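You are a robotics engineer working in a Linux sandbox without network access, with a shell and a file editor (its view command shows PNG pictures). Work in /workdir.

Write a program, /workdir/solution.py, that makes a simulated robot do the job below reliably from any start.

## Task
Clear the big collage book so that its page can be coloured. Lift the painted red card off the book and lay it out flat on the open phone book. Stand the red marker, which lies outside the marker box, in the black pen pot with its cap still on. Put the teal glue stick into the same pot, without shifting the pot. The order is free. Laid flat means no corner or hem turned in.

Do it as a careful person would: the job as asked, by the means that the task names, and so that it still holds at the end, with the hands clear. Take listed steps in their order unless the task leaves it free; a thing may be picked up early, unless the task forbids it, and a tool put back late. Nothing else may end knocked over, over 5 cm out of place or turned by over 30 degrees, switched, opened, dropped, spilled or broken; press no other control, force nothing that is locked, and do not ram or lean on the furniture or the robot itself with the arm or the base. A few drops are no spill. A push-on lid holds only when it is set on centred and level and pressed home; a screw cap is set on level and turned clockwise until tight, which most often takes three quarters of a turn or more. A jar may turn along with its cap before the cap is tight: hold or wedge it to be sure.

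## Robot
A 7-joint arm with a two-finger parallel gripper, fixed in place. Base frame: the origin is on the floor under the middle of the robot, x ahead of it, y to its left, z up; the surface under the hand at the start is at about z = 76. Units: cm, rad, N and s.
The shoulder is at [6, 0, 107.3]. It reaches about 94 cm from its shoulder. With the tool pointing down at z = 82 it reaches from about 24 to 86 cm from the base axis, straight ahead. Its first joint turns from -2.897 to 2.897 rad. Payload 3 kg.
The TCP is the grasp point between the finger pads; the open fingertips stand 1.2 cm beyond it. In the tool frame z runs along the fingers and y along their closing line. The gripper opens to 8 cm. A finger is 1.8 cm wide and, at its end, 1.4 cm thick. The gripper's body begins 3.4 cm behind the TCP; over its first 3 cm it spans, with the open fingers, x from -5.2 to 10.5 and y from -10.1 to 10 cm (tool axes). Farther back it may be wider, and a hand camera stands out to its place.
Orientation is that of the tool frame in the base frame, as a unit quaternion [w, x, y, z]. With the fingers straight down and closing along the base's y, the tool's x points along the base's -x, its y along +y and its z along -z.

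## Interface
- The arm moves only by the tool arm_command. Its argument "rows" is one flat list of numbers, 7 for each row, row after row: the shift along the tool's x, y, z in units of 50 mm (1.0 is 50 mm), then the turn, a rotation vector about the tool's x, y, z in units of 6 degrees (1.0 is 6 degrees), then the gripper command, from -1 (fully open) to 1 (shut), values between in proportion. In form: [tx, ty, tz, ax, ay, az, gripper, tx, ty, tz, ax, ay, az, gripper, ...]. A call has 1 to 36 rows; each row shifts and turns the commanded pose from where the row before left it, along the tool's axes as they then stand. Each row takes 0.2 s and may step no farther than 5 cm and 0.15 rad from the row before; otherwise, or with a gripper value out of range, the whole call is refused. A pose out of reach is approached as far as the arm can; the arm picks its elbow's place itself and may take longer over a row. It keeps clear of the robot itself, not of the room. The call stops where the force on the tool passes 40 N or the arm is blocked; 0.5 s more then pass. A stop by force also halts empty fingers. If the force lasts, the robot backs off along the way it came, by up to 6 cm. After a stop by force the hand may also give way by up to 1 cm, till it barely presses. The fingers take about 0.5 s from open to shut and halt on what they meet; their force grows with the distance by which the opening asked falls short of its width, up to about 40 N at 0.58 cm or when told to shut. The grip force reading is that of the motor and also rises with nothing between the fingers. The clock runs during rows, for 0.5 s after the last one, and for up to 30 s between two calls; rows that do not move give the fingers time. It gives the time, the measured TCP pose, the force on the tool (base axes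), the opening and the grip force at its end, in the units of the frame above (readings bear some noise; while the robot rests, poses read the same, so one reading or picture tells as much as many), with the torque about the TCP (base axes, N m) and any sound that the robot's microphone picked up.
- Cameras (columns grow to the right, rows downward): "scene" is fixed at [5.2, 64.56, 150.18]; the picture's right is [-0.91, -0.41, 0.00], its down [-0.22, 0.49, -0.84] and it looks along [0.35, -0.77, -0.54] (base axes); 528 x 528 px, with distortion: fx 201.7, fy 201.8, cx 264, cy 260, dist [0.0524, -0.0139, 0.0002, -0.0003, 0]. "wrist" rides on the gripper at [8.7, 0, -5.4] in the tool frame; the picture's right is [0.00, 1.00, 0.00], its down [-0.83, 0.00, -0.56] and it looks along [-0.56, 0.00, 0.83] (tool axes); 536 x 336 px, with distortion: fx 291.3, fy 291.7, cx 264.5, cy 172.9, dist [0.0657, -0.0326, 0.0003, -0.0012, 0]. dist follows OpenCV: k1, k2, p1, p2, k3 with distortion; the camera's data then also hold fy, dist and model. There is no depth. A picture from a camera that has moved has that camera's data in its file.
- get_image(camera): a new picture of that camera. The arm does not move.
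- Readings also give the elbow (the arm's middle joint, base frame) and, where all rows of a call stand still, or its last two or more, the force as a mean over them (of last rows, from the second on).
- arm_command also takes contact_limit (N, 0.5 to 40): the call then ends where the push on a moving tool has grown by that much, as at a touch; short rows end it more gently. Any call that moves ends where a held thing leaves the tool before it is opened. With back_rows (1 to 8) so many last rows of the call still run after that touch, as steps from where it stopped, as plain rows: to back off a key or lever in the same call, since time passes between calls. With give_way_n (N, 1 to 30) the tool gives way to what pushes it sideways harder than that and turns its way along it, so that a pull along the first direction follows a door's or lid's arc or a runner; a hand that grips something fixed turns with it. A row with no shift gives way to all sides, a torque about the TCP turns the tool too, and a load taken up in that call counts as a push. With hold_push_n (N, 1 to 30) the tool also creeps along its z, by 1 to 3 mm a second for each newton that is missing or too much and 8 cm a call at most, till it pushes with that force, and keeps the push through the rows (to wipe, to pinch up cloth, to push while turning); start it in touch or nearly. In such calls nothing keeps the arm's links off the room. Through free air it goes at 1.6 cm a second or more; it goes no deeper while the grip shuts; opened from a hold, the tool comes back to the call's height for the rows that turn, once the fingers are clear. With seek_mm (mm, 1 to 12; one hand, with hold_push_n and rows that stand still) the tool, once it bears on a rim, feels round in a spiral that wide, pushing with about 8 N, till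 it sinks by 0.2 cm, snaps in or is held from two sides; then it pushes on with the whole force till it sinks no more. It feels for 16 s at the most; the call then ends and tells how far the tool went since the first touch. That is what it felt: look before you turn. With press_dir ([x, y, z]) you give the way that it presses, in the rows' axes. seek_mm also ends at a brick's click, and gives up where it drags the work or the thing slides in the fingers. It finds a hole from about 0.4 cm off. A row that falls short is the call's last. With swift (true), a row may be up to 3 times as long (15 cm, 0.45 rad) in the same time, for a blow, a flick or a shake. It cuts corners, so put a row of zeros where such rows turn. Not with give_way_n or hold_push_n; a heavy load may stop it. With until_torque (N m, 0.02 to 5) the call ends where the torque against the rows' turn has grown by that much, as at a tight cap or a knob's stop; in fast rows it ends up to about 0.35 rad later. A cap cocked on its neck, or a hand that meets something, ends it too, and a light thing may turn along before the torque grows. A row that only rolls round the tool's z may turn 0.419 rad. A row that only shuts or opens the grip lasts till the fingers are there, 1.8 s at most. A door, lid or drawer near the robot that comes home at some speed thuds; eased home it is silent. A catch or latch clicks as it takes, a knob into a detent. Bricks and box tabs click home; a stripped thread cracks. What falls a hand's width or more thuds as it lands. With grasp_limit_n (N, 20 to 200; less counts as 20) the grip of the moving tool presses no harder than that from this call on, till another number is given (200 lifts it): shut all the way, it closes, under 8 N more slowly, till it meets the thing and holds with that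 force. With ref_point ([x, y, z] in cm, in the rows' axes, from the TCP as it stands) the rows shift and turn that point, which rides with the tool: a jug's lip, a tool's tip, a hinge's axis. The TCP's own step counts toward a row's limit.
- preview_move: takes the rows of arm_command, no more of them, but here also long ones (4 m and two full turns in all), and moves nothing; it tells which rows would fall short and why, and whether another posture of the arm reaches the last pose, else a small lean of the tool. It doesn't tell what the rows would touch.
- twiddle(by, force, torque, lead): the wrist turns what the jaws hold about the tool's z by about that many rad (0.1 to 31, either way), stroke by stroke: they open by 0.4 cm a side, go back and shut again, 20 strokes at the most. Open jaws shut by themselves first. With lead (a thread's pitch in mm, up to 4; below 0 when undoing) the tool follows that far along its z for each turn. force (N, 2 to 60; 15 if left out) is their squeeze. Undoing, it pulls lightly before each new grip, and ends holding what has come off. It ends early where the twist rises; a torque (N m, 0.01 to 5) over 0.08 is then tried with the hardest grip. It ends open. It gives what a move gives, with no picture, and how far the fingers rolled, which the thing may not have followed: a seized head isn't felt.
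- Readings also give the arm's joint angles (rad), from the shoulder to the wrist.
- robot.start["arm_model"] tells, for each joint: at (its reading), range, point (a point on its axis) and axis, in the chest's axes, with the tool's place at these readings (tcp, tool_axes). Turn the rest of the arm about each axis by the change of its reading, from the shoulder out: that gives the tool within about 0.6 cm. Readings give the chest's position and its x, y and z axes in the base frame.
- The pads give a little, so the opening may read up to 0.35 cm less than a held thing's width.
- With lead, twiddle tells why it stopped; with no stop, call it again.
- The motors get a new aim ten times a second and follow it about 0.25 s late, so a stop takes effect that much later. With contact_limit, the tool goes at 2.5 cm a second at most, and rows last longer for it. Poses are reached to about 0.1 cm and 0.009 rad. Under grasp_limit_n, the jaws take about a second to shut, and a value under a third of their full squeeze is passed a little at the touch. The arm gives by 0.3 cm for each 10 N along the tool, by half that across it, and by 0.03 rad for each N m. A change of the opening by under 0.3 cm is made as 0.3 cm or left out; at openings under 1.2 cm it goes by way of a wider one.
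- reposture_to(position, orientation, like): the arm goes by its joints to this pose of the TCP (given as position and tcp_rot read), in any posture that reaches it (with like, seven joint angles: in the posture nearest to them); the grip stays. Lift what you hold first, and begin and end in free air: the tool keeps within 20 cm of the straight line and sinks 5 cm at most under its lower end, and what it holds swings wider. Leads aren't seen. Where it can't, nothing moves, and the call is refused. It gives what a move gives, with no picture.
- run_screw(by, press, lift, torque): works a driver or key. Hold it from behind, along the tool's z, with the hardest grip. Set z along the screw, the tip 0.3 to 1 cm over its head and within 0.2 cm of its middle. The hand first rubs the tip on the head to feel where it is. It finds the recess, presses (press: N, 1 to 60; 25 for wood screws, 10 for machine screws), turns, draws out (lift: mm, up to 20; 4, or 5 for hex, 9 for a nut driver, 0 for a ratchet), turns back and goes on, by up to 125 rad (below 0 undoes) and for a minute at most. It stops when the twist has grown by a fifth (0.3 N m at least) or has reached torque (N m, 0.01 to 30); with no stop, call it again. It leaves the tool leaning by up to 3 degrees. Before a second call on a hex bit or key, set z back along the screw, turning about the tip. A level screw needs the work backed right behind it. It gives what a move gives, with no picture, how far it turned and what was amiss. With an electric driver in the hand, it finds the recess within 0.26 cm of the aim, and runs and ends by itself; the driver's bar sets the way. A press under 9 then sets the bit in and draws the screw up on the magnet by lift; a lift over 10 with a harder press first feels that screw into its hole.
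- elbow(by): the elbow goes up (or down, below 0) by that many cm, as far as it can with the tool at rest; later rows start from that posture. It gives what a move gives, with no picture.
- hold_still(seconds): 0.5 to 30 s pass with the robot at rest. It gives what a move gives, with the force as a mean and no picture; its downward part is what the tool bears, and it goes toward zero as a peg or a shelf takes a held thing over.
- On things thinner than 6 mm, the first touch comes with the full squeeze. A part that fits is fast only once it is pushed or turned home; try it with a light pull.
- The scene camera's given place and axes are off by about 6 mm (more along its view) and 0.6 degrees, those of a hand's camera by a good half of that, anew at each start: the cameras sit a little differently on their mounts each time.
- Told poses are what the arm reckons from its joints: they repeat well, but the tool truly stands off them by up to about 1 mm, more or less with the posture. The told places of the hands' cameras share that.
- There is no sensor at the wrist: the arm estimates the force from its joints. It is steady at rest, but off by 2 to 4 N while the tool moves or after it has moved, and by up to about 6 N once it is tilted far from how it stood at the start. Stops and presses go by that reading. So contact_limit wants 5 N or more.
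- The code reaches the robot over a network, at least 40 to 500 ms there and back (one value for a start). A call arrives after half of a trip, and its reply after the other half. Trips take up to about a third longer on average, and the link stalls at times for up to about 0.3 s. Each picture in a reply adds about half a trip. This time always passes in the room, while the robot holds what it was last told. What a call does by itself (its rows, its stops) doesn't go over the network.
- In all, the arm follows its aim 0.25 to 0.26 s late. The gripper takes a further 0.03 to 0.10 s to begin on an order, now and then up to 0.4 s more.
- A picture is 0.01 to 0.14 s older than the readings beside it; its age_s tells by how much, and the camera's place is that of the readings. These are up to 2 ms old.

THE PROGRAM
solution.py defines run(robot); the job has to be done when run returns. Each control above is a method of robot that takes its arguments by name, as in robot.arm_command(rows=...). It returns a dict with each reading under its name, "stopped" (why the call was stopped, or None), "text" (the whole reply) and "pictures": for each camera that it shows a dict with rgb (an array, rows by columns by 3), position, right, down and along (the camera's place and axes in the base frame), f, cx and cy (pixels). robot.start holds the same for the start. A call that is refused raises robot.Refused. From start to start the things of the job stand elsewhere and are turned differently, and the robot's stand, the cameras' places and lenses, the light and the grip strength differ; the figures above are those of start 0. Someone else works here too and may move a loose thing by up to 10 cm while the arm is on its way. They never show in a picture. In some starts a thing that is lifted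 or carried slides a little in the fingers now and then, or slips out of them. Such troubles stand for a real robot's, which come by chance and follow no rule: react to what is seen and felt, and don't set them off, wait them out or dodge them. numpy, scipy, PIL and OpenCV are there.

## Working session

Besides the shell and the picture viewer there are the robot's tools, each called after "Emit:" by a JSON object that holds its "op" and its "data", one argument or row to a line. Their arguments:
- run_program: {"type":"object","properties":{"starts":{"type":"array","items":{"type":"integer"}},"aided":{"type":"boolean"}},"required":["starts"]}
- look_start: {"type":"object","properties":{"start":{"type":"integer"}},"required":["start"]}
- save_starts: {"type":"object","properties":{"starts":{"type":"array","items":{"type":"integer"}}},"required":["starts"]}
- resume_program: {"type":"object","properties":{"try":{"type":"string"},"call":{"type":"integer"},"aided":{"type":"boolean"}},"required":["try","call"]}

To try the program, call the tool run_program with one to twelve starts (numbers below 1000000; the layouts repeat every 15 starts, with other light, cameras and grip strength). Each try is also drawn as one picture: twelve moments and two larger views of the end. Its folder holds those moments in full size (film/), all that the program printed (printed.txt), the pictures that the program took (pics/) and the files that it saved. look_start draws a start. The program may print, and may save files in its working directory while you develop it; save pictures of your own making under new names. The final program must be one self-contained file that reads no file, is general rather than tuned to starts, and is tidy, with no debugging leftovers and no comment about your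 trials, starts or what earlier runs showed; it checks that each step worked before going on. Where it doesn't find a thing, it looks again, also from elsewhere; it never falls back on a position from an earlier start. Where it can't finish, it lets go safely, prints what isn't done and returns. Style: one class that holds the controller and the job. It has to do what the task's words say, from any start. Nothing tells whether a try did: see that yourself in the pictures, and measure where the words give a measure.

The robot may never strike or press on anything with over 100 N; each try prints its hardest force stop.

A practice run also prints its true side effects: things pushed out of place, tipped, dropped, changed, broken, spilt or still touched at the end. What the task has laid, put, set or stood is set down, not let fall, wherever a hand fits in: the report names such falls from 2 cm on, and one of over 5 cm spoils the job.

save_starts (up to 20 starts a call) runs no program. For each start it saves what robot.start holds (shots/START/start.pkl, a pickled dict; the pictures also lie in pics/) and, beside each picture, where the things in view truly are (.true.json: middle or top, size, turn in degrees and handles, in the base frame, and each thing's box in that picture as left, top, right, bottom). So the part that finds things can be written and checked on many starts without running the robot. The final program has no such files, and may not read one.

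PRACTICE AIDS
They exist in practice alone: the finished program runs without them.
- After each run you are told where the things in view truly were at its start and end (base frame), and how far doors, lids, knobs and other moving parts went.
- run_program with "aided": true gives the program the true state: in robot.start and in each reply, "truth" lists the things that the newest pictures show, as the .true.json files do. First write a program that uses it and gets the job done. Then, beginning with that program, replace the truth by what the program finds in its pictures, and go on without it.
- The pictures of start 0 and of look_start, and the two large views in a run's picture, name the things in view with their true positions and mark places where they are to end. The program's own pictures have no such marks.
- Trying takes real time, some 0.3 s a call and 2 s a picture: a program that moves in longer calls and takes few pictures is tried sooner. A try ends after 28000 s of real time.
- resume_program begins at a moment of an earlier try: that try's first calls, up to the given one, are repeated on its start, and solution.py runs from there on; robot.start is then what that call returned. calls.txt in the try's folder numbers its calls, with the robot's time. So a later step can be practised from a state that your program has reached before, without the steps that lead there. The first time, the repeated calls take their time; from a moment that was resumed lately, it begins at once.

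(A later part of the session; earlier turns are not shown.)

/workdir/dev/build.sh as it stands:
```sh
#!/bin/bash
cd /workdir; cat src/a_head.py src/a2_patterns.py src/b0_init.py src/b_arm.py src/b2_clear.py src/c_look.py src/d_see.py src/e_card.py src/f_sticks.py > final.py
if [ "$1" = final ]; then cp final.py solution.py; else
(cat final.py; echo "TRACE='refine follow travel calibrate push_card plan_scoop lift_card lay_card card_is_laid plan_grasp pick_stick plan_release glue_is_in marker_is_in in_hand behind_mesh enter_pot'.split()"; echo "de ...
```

Emit:
{"op": "run_program", "data": {
  "starts": [74,77,83,79],
  "aided": true
}}

```text
start 74: the program ran to its end; ended at 1022 s after 524 calls; force stops 1, the hardest at 40 N; side effects: none; picture: runs/027_start74/film.png
truly, at the start (base frame, cm): painted red card middle [65.0, 43.2, 78.2], its own corners [[57.9, 53.1, 78.1], [58.0, 33.1, 78.1], [72.2, 33.3, 78.1], [72.0, 53.2, 78.1]], 100% lying open; open phone book top [65.1, 19.6, 77.0], turned -90.0 degrees; red marker middle [42.0, 60.0, 76.9], turned -87.0 degrees; pot top [39.7, 27.4, 76.4], turned -144.0 degrees; teal glue stick middle [83.6, 28.8, 77.3], turned 153.0 degrees; pen pot middle [39.7, 27.4, 80.9], turned -144.0 degrees; cap of the green marker middle [52.6, 55.9, 79.0], turned -179.0 degrees; cap of the blue marker middle [54.4, 56.0, 79.0], turned 0.0 degrees; cap of the orange marker middle [56.2, 56.0, 79.0], turned 1.0 degrees; old phone book middle [65.5, 20.5, 77.0], turned -90.0 degrees; tuck flap of the marker box middle [61.1, 51.2, 78.8], turned to 94.0 degrees (shut 0.0, open 90.0); top page of the phone book middle [65.1, 19.6, 77.0], its own corners [[51.4, 29.0, 77.0], [51.1, 10.4, 77.0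], [78.8, 10.1, 77.0], [79.1, 28.7, 77.0]], 100% lying open
truly, at the end (base frame, cm): painted red card middle [65.0, 43.2, 78.2], its own corners [[57.9, 53.1, 78.1], [58.0, 33.1, 78.1], [72.2, 33.3, 78.1], [72.0, 53.2, 78.1]], 100% lying open; open phone book top [65.1, 19.6, 77.0], turned -90.0 degrees; red marker middle [38.0, -14.3, 76.8], turned 110.0 degrees; teal glue stick middle [28.5, -18.7, 77.0], turned -95.0 degrees; pen pot middle [39.7, 27.4, 80.9], turned -144.0 degrees; knob of the teal glue stick middle [32.2, -19.1, 77.0], turned to 178.4 degrees (shut 0.0, open 720.0); cap of the red marker middle [33.2, -16.0, 76.8], turned 110.0 degrees; cap of the teal glue stick middle [25.3, -18.4, 77.0], turned -95.0 degrees; rubber brayer middle [59.4, -28.0, 77.2], turned -90.0 degrees
truly, parts that move: tuck flap of the marker box turns from 0 (shut) to 90 (open) degrees: 94 at the start, 94 to 94 on the way, 94 at the end; quilt page of the glue book turns from 0 (shut) to 180 (open) degrees: -0 at the start, -0 to -0 on the way, -0 at the end; second page of the glue book turns from 0 (shut) to 180 (open) degrees: -0 at the start, -0 to -0 on the way, -0 at the end; third page of the glue book turns from 0 (shut) to 180 (open) degrees: -0 at the start, -0 to -0 on the way, -0 at the end; lid of the marker box turns from 0 (shut) to 180 (open) degrees: 74 at the start, 74 to 74 on the way, 74 at the end; knob of the teal glue stick turns from 0 (shut) to 720 (open) degrees: 180 at the start, 178.3 to 185.2 on the way, 178.4 at the end; knob of the plum glue stick turns from 0 (shut) to 720 (open) degrees: 180 at the start, 180 to 180 on the way, 180 at the end; stapler arm turns from 0 (shut) to 7 (open) degrees: -0 at the start, -0 to -0 on the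 way, -0 at the end

start 77: the program ran to its end; ended at 891 s after 499 calls; force stops 3, the hardest at 40 N; side effects: none; picture: runs/027_start77/film.png
truly, at the start (base frame, cm): painted red card middle [65.0, 33.2, 78.2], its own corners [[57.8, 43.1, 78.1], [58.0, 23.1, 78.1], [72.2, 23.3, 78.1], [72.0, 43.3, 78.1]], 100% lying open; open phone book top [65.1, 9.6, 77.0], turned -90.0 degrees; red marker middle [41.9, 50.0, 76.9], turned -87.0 degrees; teal glue stick middle [83.6, 18.8, 77.3], turned 153.0 degrees; pen pot middle [27.3, 40.0, 80.9], turned -16.0 degrees; top page of the phone book middle [65.1, 9.6, 77.0], its own corners [[51.4, 19.1, 77.0], [51.1, 0.4, 77.0], [78.8, 0.1, 77.0], [79.1, 18.7, 77.0]], 100% lying open; old phone book middle [65.5, 10.5, 77.0], turned -90.0 degrees; striped paper tape middle [59.5, -2.7, 76.7], turned -90.0 degrees; torn snippet of cream paper middle [66.9, 2.6, 77.0], its own corners [[66.2, 3.4, 77.0], [66.0, 2.3, 77.0], [67.6, 1.9, 77.0], [67.9, 3.0, 77.0]], 100% lying open; quilt page of the glue book middle [65.7, 33.7, 78.1], turned to -0.0 degrees (shut 0.0, open 180.0); second page of the glue book middle [65.7, 33.7, 78.0], turned to -0.0 degrees (shut 0.0, open 180.0); third page of the glue book middle [65.7, 33.7, 77.9], turned to -0.0 degrees (shut 0.0, open 180.0); cap of the green marker middle [52.6, 45.9, 79.0], turned -179.0 degrees; big glue book middle [66.3, 33.7, 77.1], turned -90.0 degrees; cap of the blue marker middle [54.4, 46.0, 79.0], turned 0.0 degrees; tuck flap of the marker box middle [61.0, 41.2, 78.8], turned to 94.0 degrees (shut 0.0, open 90.0)
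truly, at the end (base frame, cm): painted red card middle [65.0, 33.2, 78.2], its own corners [[57.8, 43.1, 78.1], [58.0, 23.1, 78.1], [72.2, 23.3, 78.1], [72.0, 43.3, 78.1]], 100% lying open; open phone book top [65.1, 9.6, 77.0], turned -90.0 degrees; red marker middle [38.6, -14.9, 76.8], turned 114.0 degrees; teal glue stick middle [45.7, -6.6, 77.0], turned 103.0 degrees; pen pot middle [27.3, 40.0, 80.9], turned -16.0 degrees; cap of the red marker middle [33.9, -17.0, 76.8], turned 114.0 degrees; knob of the teal glue stick middle [42.1, -7.4, 77.0], turned to 183.5 degrees (shut 0.0, open 720.0); cap of the teal glue stick middle [48.9, -5.8, 77.0], turned 103.0 degrees; striped paper tape middle [59.5, -2.7, 76.7], turned -90.0 degrees; rubber brayer middle [59.4, -38.0, 77.2], turned -90.0 degrees
truly, parts that move: quilt page of the glue book turns from 0 (shut) to 180 (open) degrees: -0 at the start, -0 to -0 on the way, -0 at the end; second page of the glue book turns from 0 (shut) to 180 (open) degrees: -0 at the start, -0 to -0 on the way, -0 at the end; third page of the glue book turns from 0 (shut) to 180 (open) degrees: -0 at the start, -0 to -0 on the way, -0 at the end; tuck flap of the marker box turns from 0 (shut) to 90 (open) degrees: 94 at the start, 94 to 94 on the way, 94 at the end; lid of the marker box turns from 0 (shut) to 180 (open) degrees: 74 at the start, 74 to 74 on the way, 74 at the end; knob of the teal glue stick turns from 0 (shut) to 720 (open) degrees: 180 at the start, 180 to 184.6 on the way, 183.5 at the end; knob of the plum glue stick turns from 0 (shut) to 720 (open) degrees: 180 at the start, 180 to 180 on the way, 180 at the end; stapler arm turns from 0 (shut) to 7 (open) degrees: -0 at the start, -0 to -0 on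 the way, -0 at the end

start 83: the program ran to its end; ended at 382 s after 225 calls; force stops 1, the hardest at 40 N; side effects: none; picture: runs/027_start83/film.png
truly, at the start (base frame, cm): painted red card middle [65.0, 38.2, 78.2], its own corners [[57.9, 48.1, 78.1], [58.0, 28.1, 78.1], [72.2, 28.3, 78.1], [72.0, 48.2, 78.1]], 100% lying open; open phone book top [65.1, 14.6, 77.0], turned -90.0 degrees; red marker middle [42.0, 55.0, 76.9], turned -87.0 degrees; pot top [41.1, 17.2, 76.4], turned -61.0 degrees; teal glue stick middle [83.6, 23.8, 77.3], turned 153.0 degrees; pen pot middle [41.1, 17.2, 80.9], turned -61.0 degrees; striped paper tape middle [59.5, 2.3, 76.7], turned -90.0 degrees; top page of the phone book middle [65.1, 14.6, 77.0], its own corners [[51.4, 24.0, 77.0], [51.1, 5.4, 77.0], [78.8, 5.1, 77.0], [79.1, 23.7, 77.0]], 100% lying open; old phone book middle [65.5, 15.5, 77.0], turned -90.0 degrees
truly, at the end (base frame, cm): painted red card middle [65.0, 38.2, 78.2], its own corners [[57.9, 48.1, 78.1], [58.0, 28.1, 78.1], [72.2, 28.3, 78.1], [72.0, 48.2, 78.1]], 100% lying open; open phone book top [65.1, 14.6, 77.0], turned -90.0 degrees; red marker middle [38.4, -14.8, 76.8], turned 114.0 degrees; pot top [41.1, 17.2, 76.4], turned -61.0 degrees; teal glue stick middle [89.9, 11.0, 77.3], turned -6.0 degrees; pen pot middle [41.1, 17.2, 80.9], turned -61.0 degrees; cap of the red marker middle [33.8, -16.9, 76.8], turned 114.0 degrees; rubber brayer middle [59.4, -33.0, 77.2], turned -90.0 degrees; striped paper tape middle [59.5, 2.3, 76.7], turned -90.0 degrees
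truly, parts that move: quilt page of the glue book turns from 0 (shut) to 180 (open) degrees: -0 at the start, -0 to -0 on the way, -0 at the end; second page of the glue book turns from 0 (shut) to 180 (open) degrees: -0 at the start, -0 to -0 on the way, -0 at the end; third page of the glue book turns from 0 (shut) to 180 (open) degrees: -0 at the start, -0 to -0 on the way, -0 at the end; tuck flap of the marker box turns from 0 (shut) to 90 (open) degrees: 94 at the start, 94 to 94 on the way, 94 at the end; lid of the marker box turns from 0 (shut) to 180 (open) degrees: 74 at the start, 74 to 74 on the way, 74 at the end; knob of the teal glue stick turns from 0 (shut) to 720 (open) degrees: 180 at the start, 180 to 180.1 on the way, 180.1 at the end; knob of the plum glue stick turns from 0 (shut) to 720 (open) degrees: 180 at the start, 180 to 180 on the way, 180 at the end; stapler arm turns from 0 (shut) to 7 (open) degrees: -0 at the start, -0 to -0 on the way, -0 at the end

start 79: the program ran to its end; ended at 1137 s after 640 calls; force stops 0; side effects: none; picture: runs/027_start79/film.png
truly, at the start (base frame, cm): painted red card middle [65.0, 48.2, 78.2], its own corners [[57.9, 58.1, 78.1], [58.0, 38.1, 78.1], [72.2, 38.3, 78.1], [72.0, 58.2, 78.1]], 100% lying open; open phone book top [65.1, 24.6, 77.0], turned -90.0 degrees; red marker middle [42.0, 65.0, 76.9], turned -87.0 degrees; pot top [28.1, 29.7, 76.4], turned 25.0 degrees; teal glue stick middle [83.6, 33.8, 77.3], turned 153.0 degrees; pen pot middle [28.1, 29.7, 80.9], turned 25.0 degrees; cap of the green marker middle [52.6, 60.9, 79.0], turned -179.0 degrees; cap of the blue marker middle [54.4, 61.0, 79.0], turned 0.0 degrees
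truly, at the end (base frame, cm): painted red card middle [65.0, 48.2, 78.2], its own corners [[57.9, 58.1, 78.1], [58.0, 38.1, 78.1], [72.2, 38.3, 78.1], [72.0, 58.2, 78.1]], 100% lying open; open phone book top [65.1, 24.6, 77.0], turned -90.0 degrees; red marker middle [38.3, -15.0, 76.8], turned 103.0 degrees; teal glue stick middle [45.2, -11.6, 77.0], turned -89.0 degrees; pen pot middle [28.1, 29.7, 80.9], turned 25.0 degrees; cap of the teal glue stick middle [48.5, -11.5, 77.0], turned -89.0 degrees; knob of the teal glue stick middle [41.4, -11.6, 77.0], turned to 181.4 degrees (shut 0.0, open 720.0); cap of the red marker middle [33.3, -16.2, 76.8], turned 103.0 degrees; rubber brayer middle [59.4, -23.0, 77.2], turned -90.0 degrees; roller of the brayer middle [67.0, -23.0, 77.6], turned to 0.0 degrees (shut 0.0, open 360.0); striped paper tape middle [59.5, 12.3, 76.7], turned -90.0 degrees; stapler arm middle [78.9, -5.0, 79.7], turned to -0.0 degrees (shut 0.0, open 7.0)
truly, parts that move: tuck flap of the marker box turns from 0 (shut) to 90 (open) degrees: 94 at the start, 94 to 94 on the way, 94 at the end; quilt page of the glue book turns from 0 (shut) to 180 (open) degrees: -0 at the start, -0 to -0 on the way, -0 at the end; second page of the glue book turns from 0 (shut) to 180 (open) degrees: -0 at the start, -0 to -0 on the way, -0 at the end; third page of the glue book turns from 0 (shut) to 180 (open) degrees: -0 at the start, -0 to -0 on the way, -0 at the end; lid of the marker box turns from 0 (shut) to 180 (open) degrees: 74 at the start, 74 to 74 on the way, 74 at the end; knob of the teal glue stick turns from 0 (shut) to 720 (open) degrees: 180 at the start, 180 to 181.4 on the way, 181.4 at the end; knob of the plum glue stick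 turns from 0 (shut) to 720 (open) degrees: 180 at the start, 180 to 180 on the way, 180 at the end; roller of the brayer turns from 0 (shut) to 360 (open) degrees: 0 at the start, 0 to 0 on the way, 0 at the end
```

```bash
cd /workdir; for d in runs/027_*; do grep LEAN $d/log.txt | sed 's/LEAN//; s/ stick//' | tr '\n' '|'; echo; done; dev/build.sh
```

```text
 glue 42 .| glue 42 .......| glue 0 ....S106.S97| glue 20 .TXXX| glue 42 .| glue 0 ...S106S95S106.| glue 20 S106.....S97| marker 35 .| marker 11 .| marker 35 .......|
 glue 42 .| glue 42 .......| glue 0 .......| glue 20 .......| glue 42 .......| glue 0 .......| glue 20 .......| marker 35 XXX| marker 11 .| marker 35 .......|
 glue 42 .| glue 42 ....S105S106XX.| glue 0 .......| glue 20 ...S106...| glue 42 S94S106...S106S106| glue 0 .......| glue 20 ..S106..S106.| marker 35 .| marker 11 X.| marker 35 XXX|
 glue 42 S93XXX| glue 42 XXX| glue 0 XXX| glue 20 XXX| glue 42 XXX| glue 0 XXX| glue 20 XXX| marker 35 .| marker 11 .| marker 35 .......|
```

```bash
cd /workdir; wc -l src/*; cat src/a_head.py src/a2_patterns.py src/b0_init.py
```

```text
   65 src/a2_patterns.py
   57 src/a_head.py
   18 src/b0_init.py
   56 src/b2_clear.py
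  116 src/b_arm.py
   21 src/c_look.py
  184 src/d_see.py
  164 src/e_card.py
  288 src/f_sticks.py
  969 total
"""Clears the collage book: the card onto the phone book, glue stick and marker into the pot.

Lengths are in cm and angles in degrees, unless they are joint angles. Places are in the base frame.
"""
import itertools

import cv2
import numpy as np
from scipy.spatial.transform import Rotation

DESK = 76.0
DESK_COLOUR = np.array([40.5, 41.0, 47.5])
TRAVEL = DESK + 30.0
UP = np.array([0.0, 0.0, 1.0])

# The hand, in the tool frame. A block is its span in x, y and z.
OPEN = 8.0
TIP = 1.23
CAMERA = np.array([8.7, 0.0, -5.4])
SIGHT = 24.0
HALF_TURN = np.diag([-1.0, -1.0, 1.0])
BODY_BLOCKS = [((-2.5, 2.5), (-9.4, 9.4), (-5.0, -3.55)), ((-2.5, 2.5), (-10.4, 10.4), (-12.5, -5.0)),
               ((-5.2, -2.5), (-2.0, 2.0), (-9.0, -4.7)), ((7.3, 9.0), (-2.2, 2.2), (-9.0, -4.2)),
               ((9.0, 11.0), (-2.2, 2.2), (-9.0, -5.6)), ((2.5, 11.7), (-2.2, 2.2), (-12.0, -7.0)),
               ((-2.0, 2.0), (-10.0, 10.0), (-16.0, -12.5)), ((-4.5, 4.5), (-4.5, 4.5), (-20.0, -12.0))]
FOREARM_ROOM = 8.0

# Places to look from when a thing is sought: (distance from the base, bearing).
SURVEY = [(68, 25), (42, 30), (45, 58), (68, -2), (68, 52), (42, -5), (78, 15), (45, 85), (60, -35)]


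def turn(axis, degrees):
    return Rotation.from_euler(axis, degrees, degrees=True).as_matrix()


def toward(heading):
    """The level unit vector of a heading."""
    return np.array([np.cos(np.radians(heading)), np.sin(np.radians(heading)), 0.0])


def heading_of(vector):
    return float(np.degrees(np.arctan2(vector[1], vector[0])))


def wrapped(degrees):
    return (degrees + 180) % 360 - 180


def ramp(values, zero, one):
    return np.clip((values - zero) / (one - zero), 0, 1)


def tool(heading, pitch=0.0, roll=0.0):
    """Fingers down with the camera behind them; pitch swings them toward the heading."""
    return turn("z", heading) @ np.diag([-1.0, 1.0, -1.0]) @ turn("y", -pitch) @ turn("x", roll)


def both_sides(tint, start, end, inner, outer, weight=1.0):
    return [(tint, start, end, inner, outer, weight), (tint, start, end, -outer, -inner, weight)]


# How things look from above. A patch is (tint, from and to along the thing, from and to on its
# left, weight). The patches lie "height" over what the thing rests on, are looked at from
# "distance", and have to fit at "least" so well; a fit above "hint" is worth a closer look.
LOOKS = {
    "card": dict(height=0.05, distance=33, hint=0.57, least=0.72, patches=[
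        ("red", -9.5, -0.8, -6.6, 6.6, 3), ("red", 0.8, 7.0, -6.6, -1.5, 2),
        ("not red", 1.6, 6.2, -0.4, 3.4, 2),
        ("red", -10.0, -9.4, -5.0, 7.0, 1), ("not red", -10.6, -10.0, -7.0, 7.0, 1),
        ("not red", 10.0, 10.6, -7.0, 7.0, 1),
        *both_sides("red", -10.0, 7.0, 6.5, 7.1), *both_sides("not red", -10.0, 7.0, 7.1, 7.7)]),
    "collage book": dict(height=2.15, distance=34, hint=0.7, least=0.82, patches=[
        ("green", -2.5, -0.8, -11.0, 11.0, 2), ("green", -0.8, 0.0, -11.0, 11.0, 1),
        ("not green", 0.0, 0.8, -11.0, 11.0, 2), ("not pale", 1.0, 8.0, -10.0, 5.0, 2),
        ("not dark", 1.0, 8.0, -10.0, 5.0, 1), ("not green", 1.0, 8.0, -11.7, -10.7, 1),
        ("green", 1.0, 8.0, -12.4, -11.9, 1)]),
    "phone book": dict(height=1.0, distance=40, hint=0.62, least=0.78, patches=[
        ("pale", -9.8, 9.8, -13.4, 13.4, 5),
        ("pale", -10.3, -9.5, -13.4, 13.4, 1), ("not pale", -11.1, -10.3, -13.4, 13.4, 1),
        ("pale", 9.5, 10.3, -13.4, 13.4, 1), ("not pale", 10.3, 11.1, -13.4, 13.4, 1),
        *both_sides("pale", -9.8, 9.8, 13.1, 13.9), *both_sides("not pale", -9.8, 9.8, 13.9, 14.7)]),
    "glue stick": dict(height=1.15, distance=25, hint=0.55, least=0.65, patches=[
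        ("red", -4.3, -3.3, -0.8, 0.8, 2), ("teal", -2.4, 1.7, -0.9, 0.9, 4),
        ("pale", 1.8, 4.2, -0.8, 0.8, 2), ("not red", -5.0, -4.4, -0.8, 0.8, 0.5),
        *both_sides("not teal", -2.4, 1.7, 0.9, 1.5, 0.5)]),
    "marker": dict(height=0.9, distance=28, hint=0.7, least=0.78, patches=[
        ("red", 6.1, 6.9, -0.6, 0.6, 2), ("red", -2.7, -2.0, -0.6, 0.6, 2),
        ("red or pale", -2.7, 6.9, -0.8, 0.8, 3), ("black", -6.6, -2.9, -0.6, 0.6, 3),
        ("not red", 7.0, 7.7, -0.6, 0.6, 1), *both_sides("not black", -6.6, -2.9, 1.1, 1.9),
        *both_sides("not red", -2.7, 6.9, 1.1, 1.9),
        *both_sides("not red or pale", -2.7, 6.9, 0.9, 1.5)]),
    "pot": dict(height=0.4, distance=32, hint=0.3, least=0.45),
}

# What the hand has to keep clear of: (from and to along the thing, from and to on its left, top).
# The collage book is measured from the middle of its page's near edge. Its other half bears the
# marker box, whose lid reaches over the hinge.
BLOCKS = {
    "collage book": [(-0.2, 30.0, -12.0, 6.3, 2.15), (-0.6, 20.0, 6.3, 26.5, 4.4),
                     (-0.6, 30.0, 6.3, 36.0, 2.15)],
    "phone book": [(-10.4, 10.4, -14.2, 14.2, 1.0), (-10.4, -8.3, -14.2, 14.2, 1.7)],
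    "glue stick": [(-4.4, 4.4, -1.0, 1.0, 2.3)],
    "marker": [(-6.9, 6.9, -0.8, 0.8, 1.9)],
}
BOOKS = ("collage book", "phone book")
PAGE = DESK + 2.15
PHONE_PAGE = DESK + 1.0
PHONE_PAGE_SIZE, SPINE_WIDTH = np.array([18.6, 27.8]), 2.0
CARD_SIZE = np.array([20.0, 14.2])
OVERHANG = 3.6
POT_RADIUS, POT_WALL, POT_HEIGHT, POT_FLOOR = 4.0, 0.4, 9.8, 0.4
HOVER = POT_HEIGHT + 2.0

# A stick's heading points to the end that is to go down. A grip is (place along the stick,
# 1 if that end goes down and -1 if the other does, how much it is shunned).
STICKS = {
    "glue stick": dict(radius=1.0, half=4.35, lean=42, grips=[(-2.3, 1, 0), (0.8, -1, 40)]),
    "marker": dict(radius=0.75, half=6.9, lean=35,
                   grips=[(-3.8, 1, 0), (-4.6, 1, 2), (-5.4, 1, 4), (-1.2, 1, 22), (5.0, -1, 55)]),
}


class Job:
    """The arm's controller, what it sees, and the job."""

    def __init__(self, robot):
        self.robot = robot
        self.note(robot.start)
        self.aim = self.position, self.rotation
        self.opening = OPEN
        self.model = {key: np.array(value, float) for key, value in robot.start["arm_model"].items()}
        self.chest = np.array(robot.start["chest position"], float)
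        self.body = np.vstack([self.skin(block, 0.6) for block in BODY_BLOCKS])
        self.camera_error = np.zeros(2)
        self.gains = self.white_balance(robot.start["pictures"]["wrist"]["rgb"])
        self.picture = None
        self.glimpses = {}
        self.places = {}
        self.put_down = None
```

```bash
cd /workdir; cat src/b_arm.py src/b2_clear.py
```

```text
    # ---------------------------------------------------------------- the arm

    def note(self, reply):
        w, x, y, z = reply["tcp_rot"]
        self.position = np.array(reply["position"], float)
        self.rotation = Rotation.from_quat([x, y, z, w]).as_matrix()
        self.width = reply["gripper_width"]
        self.joints = np.array(reply["joint angles"], float)

    def follow(self, poses, step=4.0, swing=0.14, **options):
        """Goes through poses (place, rotation, opening) and tells whether it got to the last."""
        rows, aims = [], []
        place, rotation = self.aim
        for goal, goal_rotation, opening in poses:
            spin = Rotation.from_matrix(rotation.T @ goal_rotation).as_rotvec()
            shift = goal - place
            count = int(max(np.linalg.norm(shift) / step, np.linalg.norm(spin) / swing)) + 1
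            for _ in range(count):
                rows.append([*(rotation.T @ shift / count / 5), *(np.degrees(spin) / count / 6),
                             1 - opening / 4])
                place = place + shift / count
                rotation = rotation @ Rotation.from_rotvec(spin / count).as_matrix()
                aims.append((place, rotation))
            self.opening = opening
        for first in range(0, len(rows), 36):
            batch = rows[first:first + 36]
            reply = self.robot.arm_command(rows=np.ravel(batch).tolist(), **options)
            self.note(reply)
            self.aim = aims[first + len(batch) - 1]
            arrived = not reply["stopped"] and self.is_at(*self.aim)
            if not arrived or "hold_push_n" in options:
                self.aim = self.position, self.rotation
            if not arrived:
                return False
        return True

    def is_at(self, place, rotation):
        askew = Rotation.from_matrix(self.rotation.T @ rotation).magnitude()
        return np.linalg.norm(self.position - place) < 0.8 and askew < 0.06

    def move(self, place, rotation=None, **options):
        rotation = self.aim[1] if rotation is None else rotation
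        return self.follow([(np.array(place, float), rotation, self.opening)], **options)

    def shift(self, by, **options):
        return self.move(self.aim[0] + by, **options)

    def set_jaws(self, opening, rows=3):
        """Opens or shuts the jaws evenly over so many rows."""
        start = self.width if opening > self.width else opening
        stages = np.linspace(start, opening, rows + 1)[1:]
        return self.follow([(*self.aim, stage) for stage in stages])

    def touch_down(self, lowest):
        """Sinks slowly to that height at most, and tells whether it met something."""
        return not self.move([*self.aim[0][:2], lowest], step=0.1, contact_limit=5)

    def rise(self):
        if self.aim[0][2] < TRAVEL - 1:
            self.move([*self.aim[0][:2], TRAVEL])

    def travel(self, place, rotation, posture):
        """Goes to a pose from above, with the arm near the given posture."""
        self.rise()
        for height in TRAVEL - np.arange(0, 10, 3):
            above = np.array([*place[:2], max(place[2], height)])
            if self.posture(above, rotation)[1] > 0.05:
                break
        x, y, z, w = Rotation.from_matrix(rotation).as_quat().tolist()
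        try:
            self.note(self.robot.reposture_to(position=above.tolist(), orientation=[w, x, y, z],
                                              like=posture.tolist()))
        except self.robot.Refused:
            return self.move(above, rotation) and self.move(place)
        self.aim = self.position, self.rotation
        return self.is_at(above, rotation) and self.move(place, rotation)

    def forward(self, angles):
        """For each set of joint angles: the joints' places and axes, the TCP and its rotation."""
        rotation = np.tile(np.eye(3), (len(angles), 1, 1))
        origin = np.tile(self.chest, (len(angles), 1))
        places, axes = [], []
        for joint, (point, axis) in enumerate(zip(self.model["point"], self.model["axis"])):
            places.append(origin + rotation @ point)
            axes.append(rotation @ axis)
            change = angles[:, joint] - self.model["at"][joint]
            rotation = rotation @ Rotation.from_rotvec(np.outer(change, axis)).as_matrix()
            origin = places[-1] - rotation @ point
        return (np.stack(places, 1), np.stack(axes, 1), origin + rotation @ self.model["tcp"],
                rotation @ self.model["tool_axes"].T)

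    def posture(self, place, rotation):
        """The joint angles for a pose that keep farthest from the limits, and how far that is."""
        low, high = self.model["range"].T.copy()
        low[3], low[5] = 0.7, 0.0
        low[2], high[2] = -1.2, 1.2
        bearing = np.radians(heading_of(place))
        angles = np.array([[bearing, 0.3, 0.0, 2.0, forearm, 1.0, wrist]
                           for forearm in (-1.6, 0.0, 1.6) for wrist in (-2.4, -0.8, 0.8)])
        for tries_left in range(50, 0, -1):
            places, axes, tcp, reached = self.forward(angles)
            spin = Rotation.from_matrix(rotation @ reached.transpose(0, 2, 1)).as_rotvec()
            error = np.hstack([(place - tcp) / 30, spin])[..., None]
            motion = np.concatenate([np.cross(axes, tcp[:, None] - places) / 30, axes], 2)
            jacobian = motion.transpose(0, 2, 1)
            inverse = motion @ np.linalg.inv(jacobian @ motion + 1e-4 * np.eye(6))
            inward = np.exp(np.minimum(low - angles, 0) / 0.2) - np.exp(np.minimum(angles - high, 0) / 0.2)
            inward[:, 2] -= 0.2 * angles[:, 2]
            inward = inward[..., None] * (0.5 if tries_left > 6 else 0.0)
            change = (inward + inverse @ (error - jacobian @ inward))[..., 0]
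            angles += change * (0.3 / np.maximum(np.abs(change).max(1, keepdims=True), 0.3))
        spare = np.minimum(angles - low, high - angles).min(1)
        spare[np.abs(error).max((1, 2)) > 5e-3] = -1.0
        best = np.argmax(np.minimum(spare, 0.5) - 0.01 * np.abs(angles - self.joints).sum(1))
        return angles[best], spare[best]

    # ---------------------------------------------------------------- room for the hand

    @staticmethod
    def skin(block, spacing):
        """Points on the faces of a block."""
        lines = [np.linspace(low, high, int((high - low) / spacing) + 2) for low, high in block]
        points = np.stack(np.meshgrid(*lines), -1).reshape(-1, 3)
        return points[(points[..., None] == np.array(block)).any((1, 2))]

    @staticmethod
    def fingers(opening):
        """Points on the fingers, which grow thicker behind their pads."""
        x, across, z = Job.skin(((-0.95, 0.95), (0.0, 1.0), (-3.55, TIP)), 0.25).T
        y = opening / 2 + across * np.clip(1.4 - 0.65 * (z + 0.1), 1.4, 2.8)
        return np.vstack([np.stack([x, y, z], 1), np.stack([x, -y, z], 1)])

    def local(self, name, points):
        """Points in the frame of a thing: along it, to its left, and over the desk."""
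        place, heading = self.places[name]
        return (points - [*place[:2], DESK]) @ turn("z", heading)

    def ground(self, points):
        """The height of what lies under a point, or under each of many."""
        height = 0.0 * points[..., 0]
        for name in set(BOOKS) & set(self.places):
            u, v, _ = self.local(name, points).T
            for u0, u1, v0, v1, top in BLOCKS[name]:
                height = np.maximum(height, top * ((u0 < u) & (u < u1) & (v0 < v) & (v < v1)))
        return DESK + height

    def room(self, points, names):
        """The least distance between points and the named things, as far as they are known."""
        gaps = [np.inf]
        for name in set(names) & set(self.places) - {"card"}:
            u, v, height = self.local(name, points).T
            if name == "pot":
                aside = np.abs(np.hypot(u, v) - POT_RADIUS + POT_WALL / 2) - POT_WALL / 2
                gaps.append(np.hypot(np.maximum(aside, 0), np.maximum(height - POT_HEIGHT, 0)).min())
                continue
            for u0, u1, v0, v1, top in BLOCKS[name]:
                beyond = [u - np.clip(u, u0, u1), v - np.clip(v, v0, v1), np.maximum(height - top, 0)]
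                gaps.append(np.linalg.norm(beyond, axis=0).min())
        return min(gaps)

    def body_room(self, place, rotation, names):
        points = place + self.body @ rotation.T
        return min(self.room(points, names), points[:, 2].min() - DESK)

    def safe_posture(self, place, rotation, spare=0.2):
        """A posture for a pose in which the forearm and wrist are clear of things, or None."""
        posture, left = self.posture(place, rotation)
        joints = self.forward(posture[None])[0][0]
        forearm = np.linspace(joints[3], joints[4], 12)
        clear = min(self.room(forearm, self.places), forearm[:, 2].min() - DESK) > FOREARM_ROOM
        return posture if clear and left > spare else None
```

```bash
cd /workdir; cat src/f_sticks.py
```

```text
    # ---------------------------------------------------------------- the glue stick and the marker

    def grasp_pose(self, name, along, down, lean):
        """The fingers on a lying stick, leaning toward the end that is to go down."""
        place, heading = self.places[name]
        tips = TIP * np.cos(np.radians(lean)) + 0.9 * np.sin(np.radians(lean))
        grip = np.array([*(place + toward(heading) * along)[:2], self.ground(place) + tips])
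        return grip, tool(heading + 90 + 90 * down, -lean)

    def plan_grasp(self, name):
        """The grasp with the most lean that has room, as the lean is what stands the stick up."""
        stick = STICKS[name]
        choices = []
        for (along, down, shunned), lean in itertools.product(stick["grips"],
                                                              range(stick["lean"], -1, -2)):
            place, rotation = self.grasp_pose(name, along, down, lean)
            to_books = self.body_room(place, rotation, set(self.places) - {name, "pot"})
            to_pot = self.room(place + self.body @ rotation.T, ["pot"])
            if to_books < 0.15 or to_pot < 0.4:
                continue
            cost = shunned - lean + 30 * (max(0.5 - to_books, 0) + max(0.9 - to_pot, 0))
            for play in (2.2, 1.3):
                opening = 2 * stick["radius"] + play
                fingers = place + self.fingers(opening + 0.3) @ rotation.T
                propped = max((self.ground(fingers) - fingers[:, 2]).max() - 0.2, 0)
                if self.room(fingers, ["pot"]) > 0.3:
                    choices.append((cost + 60 * propped - 4 * play, opening, along, down, lean))
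        for _, opening, *grasp in sorted(choices):
            posture = self.safe_posture(*self.grasp_pose(name, *grasp), 0.12)
            if posture is not None:
                return grasp, opening, posture
        raise RuntimeError(f"there is no room to take the {name}")

    def holds_stick(self, name):
        return abs(self.width - 2 * STICKS[name]["radius"] + 0.1) < 0.4

    def pick_stick(self, name):
        """Takes a stick; returns a picture of it in the hand, its foot and its direction there."""
        stick = STICKS[name]
        self.find(name)
        grasp, opening, posture = self.plan_grasp(name)
        place, rotation = self.grasp_pose(name, *grasp)
        self.set_jaws(opening)
        if not self.travel(place + UP * 7, rotation, posture):
            raise RuntimeError(f"the {name} is out of reach")
        if not self.confirm(name):
            raise RuntimeError(f"the {name} has been moved")
        place, rotation = self.grasp_pose(name, *grasp)
        self.move(place + UP * 6, rotation)
        if not self.move(place + UP * 1.2, contact_limit=8):
            raise RuntimeError(f"the fingers met something beside the {name}")
        self.touch_down(place[2] - 0.6)
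        self.move(self.position + UP * 0.15, rotation)
        self.set_jaws(0)
        if not self.holds_stick(name):
            raise RuntimeError(f"the fingers missed the {name}")
        self.put_down = self.position, rotation, posture
        centre, heading = self.places[name]
        direction = toward(heading) * grasp[1]
        height = self.ground(centre) + stick["radius"] + min(self.position[2] - place[2], 0.3)
        foot = np.array([*centre[:2], height]) + direction * stick["half"] - self.position
        taken = self.snap(), rotation.T @ foot * [1, 0, 1], rotation.T @ direction
        self.shift(UP * 4, step=1.0)
        self.rise()
        return taken

    @staticmethod
    def front(name, foot, direction):
        """Points on the side of a held stick that faces the camera."""
        side = np.array([0.0, 1.0, 0.0])
        angles = np.radians(np.arange(-50, 51, 12.5))[:, None]
        ring = np.cos(angles) * np.cross(side, direction) + np.sin(angles) * side
        axis = foot - np.arange(0.5, foot @ direction - 0.3, 0.07)[:, None] * direction
        return (axis[:, None] + ring * STICKS[name]["radius"]).reshape(-1, 3)

    def print_at(self, picture, points, blur, depth):
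        """The detail that a picture shows at rows of points in the tool frame, NaN where unseen."""
        detail = (cv2.GaussianBlur(picture["logs"], (0, 0), blur)
                  - cv2.GaussianBlur(picture["logs"], (0, 0), blur, sigmaY=depth))
        place, rotation = picture["hand"]
        columns, rows = self.pixels(picture, place + points @ rotation.T)
        return cv2.remap(detail, columns, rows, cv2.INTER_LINEAR, borderValue=(np.nan,) * 3)

    def in_hand(self, name, picture, first, foot, direction):
        """The held stick's foot and direction, by where its print has gone since it was taken."""
        if not self.holds_stick(name):
            raise RuntimeError(f"the {name} slipped out of the fingers")
        points = self.front(name, foot, direction)
        points = points[np.isfinite(self.print_at(first, points[None], 1, 2)[0, :, 0])]
        best = np.zeros(3)
        for blur, spans in ((4.0, [(-25, 70, 39), (-2, 2, 27), (-0.6, 0.6, 5)]),
                            (1.5, [(-4, 4, 9), (-0.2, 0.2, 11), (-0.3, 0.3, 9)])):
            slips = best + list(itertools.product(*(np.linspace(*span) for span in spans)))
            pivots = turn("y", -slips[:, :1])
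            shifts = slips[:, 1:] @ [direction, np.cross([0, 1, 0], direction)]
            then = self.print_at(first, points[None], blur, 14).ravel()
            now = self.print_at(picture, (points + shifts[:, None]) @ pivots.transpose(0, 2, 1), blur, 14)
            now = np.nan_to_num(now).reshape(len(slips), -1)
            fits = now @ then / (np.linalg.norm(now, axis=1) * np.linalg.norm(then) + 1e-6)
            index = np.argmax(fits - 0.15 * slips[:, 2] ** 2)
            best = slips[index]
        if fits[index] < 0.4:
            raise RuntimeError(f"the {name} has twisted in the fingers")
        return pivots[index] @ (foot + shifts[index]), pivots[index] @ direction

    def behind_mesh(self, name, before, foot, direction):
        """Whether the pot's wire mesh has come in front of the held stick since a picture."""
        points = self.front(name, foot, direction)
        points = points[None, points @ direction > 2.5]
        then, now = (self.print_at(picture, points, 1.5, 6).mean(2) for picture in (before, self.snap()))
        then, now = then[np.isfinite(then + now)], now[np.isfinite(then + now)]
        return np.median(np.abs(now - then * (then @ now) / (then @ then))) > 0.045

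    def ways_in(self, name, foot, direction):
        """Poses at heading 0 with the foot low in the pot and the hand clear of it, with a cost."""
        radius = STICKS[name]["radius"]
        pot = self.places["pot"][0]
        upright = np.degrees(np.arctan2(direction[0], direction[2]))
        for tilt in (8, 13, 18, 23):
            rotation = tool(0, upright - tilt)
            shaft = np.outer(np.linspace(-0.3, -2 * STICKS[name]["half"], 25), rotation @ direction)
            hand = (np.vstack([self.fingers(2 * radius + 0.5), self.body]) - foot) @ rotation.T
            for ahead, aside in itertools.product(np.arange(-2.2, 1.0, 0.4), (-1.4, 0.0, 1.4)):
                for drop in np.arange(0.2, 4.5, 0.2):
                    low = pot + [ahead, aside, drop + radius * np.sin(np.radians(tilt))]
                    play = self.room(low + shaft, ["pot"]) - radius
                    if play < 0.35:
                        break
                    room = self.room(low + hand, ["pot"])
                    if room > 0.4:
                        cost = drop + 2 * max(0.9 - play, 0) + max(1.0 - room, 0) / 2 + tilt / 40
                        yield cost, low - pot - rotation @ foot, rotation, low - pot + shaft
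                        break

    def plan_release(self, name, foot, direction, tried):
        """The best way into the pot, clear of what stands in it and round it, from a side not tried."""
        pot = self.places["pot"][0]
        inside = self.glue_in_pot() if name == "marker" else None
        headings = [way for way in range(0, 360, 15) if all(abs(wrapped(way - old)) > 35 for old in tried)]
        poses = []
        for cost, offset, rotation, shaft in self.ways_in(name, foot, direction):
            for heading in headings:
                spin, crowding = turn("z", heading), 0.0
                if inside is not None:
                    apart = (pot + shaft @ spin.T)[:, None] - inside
                    apart[..., 2] = np.maximum(apart[..., 2], 0)
                    gap = np.linalg.norm(apart, axis=2).min() - sum(s["radius"] for s in STICKS.values())
                    crowding = 3 * max(0.9 - gap, 0)
                awkward = abs(abs(wrapped(heading - heading_of(pot))) - 70) / 300
                poses.append((cost + crowding + awkward, heading, pot + spin @ offset, spin @ rotation))
        refused = []
        for _, heading, place, rotation in sorted(poses, key=lambda pose: pose[0]):
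            if refused.count(heading) < 4:
                if self.body_room(place, rotation, set(self.places) - {name, "pot"}) > 1.0:
                    posture = self.safe_posture(place, rotation, 0.25)
                    if posture is not None and self.posture(place + UP * HOVER, rotation)[1] > 0.2:
                        return heading, place, rotation, posture
                refused.append(heading)
        raise RuntimeError(f"there is no room to put the {name} into the pot")

    def enter_pot(self, name, taken, tried):
        """Lowers the held stick into the pot and tells whether it is in there."""
        self.find("pot")
        foot, direction = self.in_hand(name, self.picture, *taken)
        heading, place, rotation, posture = self.plan_release(name, foot, direction, tried)
        if self.travel(place + UP * HOVER, rotation, posture):
            picture = self.snap()
            if np.linalg.norm(self.in_hand(name, picture, *taken)[0] - foot) > 0.9:
                return False
            if self.move(place + UP * 5, contact_limit=6):
                self.move(place, step=0.3, contact_limit=6)
            if not self.holds_stick(name):
                return True
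            if self.position[2] < place[2] + 1.5 and self.behind_mesh(name, picture, foot, direction):
                return True
        tried.append(heading)
        self.rise()
        return False

    def pot_stick(self, name):
        self.find("pot")
        taken, tried = self.pick_stick(name), []
        if not any(self.enter_pot(name, taken, tried) for _ in range(5)):
            raise RuntimeError(f"something is in the way of the {name}")
        self.set_jaws(2 * STICKS[name]["radius"] + 0.5, rows=4)
        self.put_down = None
        self.places.pop(name)
        self.shift(UP * 2.5, step=0.5)
        self.set_jaws(2 * STICKS[name]["radius"] + 2)
        self.shift(UP * 3 - self.rotation[:, 2] * 2, step=1.0)

    def seen_in_pot(self, picture, tint, height, radius):
        """Where a tint shows inside the pot, taken to lie at that height over its floor."""
        centre, cells = self.places["pot"][0] + UP * height, int(radius / 0.1)
        view = self.top_view(picture, [tint], centre, 0, (cells, cells), 0.1)[tint]
        offsets = (np.argwhere(view > 0.5) - cells) * 0.1
        return centre + np.c_[offsets, np.zeros(len(offsets))][np.hypot(*offsets.T) < radius]

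    def glue_in_pot(self):
        """Points along the glue stick as the last picture of the pot shows it in there, or None."""
        cap, body, knob = (self.seen_in_pot(self.picture, *part) for part in
                           (("pale", 1.5, 3.4), ("teal", 4.5, 3.4), ("red", 8.0, 3.7)))
        if len(body) + len(knob) < 80:
            return None
        parts = [np.median(part, 0) for part in (cap, body, knob) if len(part) > 30]
        floor = self.places["pot"][0][2]
        return np.linspace([*parts[0][:2], floor + 0.8], [*parts[-1][:2], floor + 8.0], 15)

    def side_views(self):
        """Pictures of the pot from one side and then from the other."""
        for aside in (13, -13):
            yield self.look(self.places["pot"][0], LOOKS["pot"]["distance"], aside=aside)

    def glue_is_in(self):
        self.find("pot")
        return any(len(self.seen_in_pot(picture, "teal", 5.5, 3.4)) > 60
                   for picture in itertools.chain([self.picture], self.side_views()))

    def marker_is_in(self):
        """Whether two views agree on a red end that stands well over the pot's rim."""
        pot, _ = self.find("pot")
        for side in self.side_views():
            for height in np.arange(11.5, 14.6, 0.5):
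                reds = [self.top_view(picture, ["red"], pot + UP * height, 0, (60, 60), 0.1)["red"]
                        for picture in (self.picture, side)]
                if (np.minimum(*reds) > 0.5).sum() > 20:
                    return True
        return False

    # ---------------------------------------------------------------- the job

    def let_go(self):
        """Lays down what is still held, and takes the hand clear."""
        if self.opening == 0 and self.width > 0.6 and self.put_down:
            place, rotation, posture = self.put_down
            self.travel(place + UP * 8, rotation, posture)
            self.move(place, step=0.4, contact_limit=6)
        if self.opening == 0:
            self.set_jaws(self.width + 2, rows=4)
        self.put_down = None
        self.rise()
        self.set_jaws(OPEN)

    def attempt(self, step, is_done):
        """Does a step until it is seen to be done; returns what went wrong, or None."""
        trouble = None
        for _ in range(6):
            try:
                step()
                trouble = "it did not come to lie where it should"
            except (RuntimeError, self.robot.Refused) as error:
                trouble = str(error)
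            self.let_go()
            if self.is_seen(is_done):
                return None
        return trouble

    def is_seen(self, check):
        try:
            return check()
        except (RuntimeError, self.robot.Refused):
            return False

    def prepare(self):
        """Looks round, so that the things near the books are known before the hand goes down."""
        self.set_jaws(OPEN)
        for view in SURVEY[:3]:
            self.survey(*view)
        self.is_seen(self.calibrate)
        self.is_seen(lambda: self.find("marker"))

    def work(self):
        self.prepare()
        card = self.attempt(self.move_card, self.card_is_laid)
        glue = self.attempt(lambda: self.pot_stick("glue stick"), self.glue_is_in)
        marker = self.attempt(lambda: self.pot_stick("marker"), self.marker_is_in)
        if not card and not self.is_seen(self.card_is_laid):
            card = self.attempt(self.move_card, self.card_is_laid)
        self.rise()
        for trouble, failure in ((card, "the card is not laid out on the phone book"),
                                 (glue, "the glue stick is not in the pot"),
                                 (marker, "the marker is not in the pot")):
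            if trouble:
                print(f"Not done: {failure}; {trouble}.")


def run(robot):
    Job(robot).work()
```

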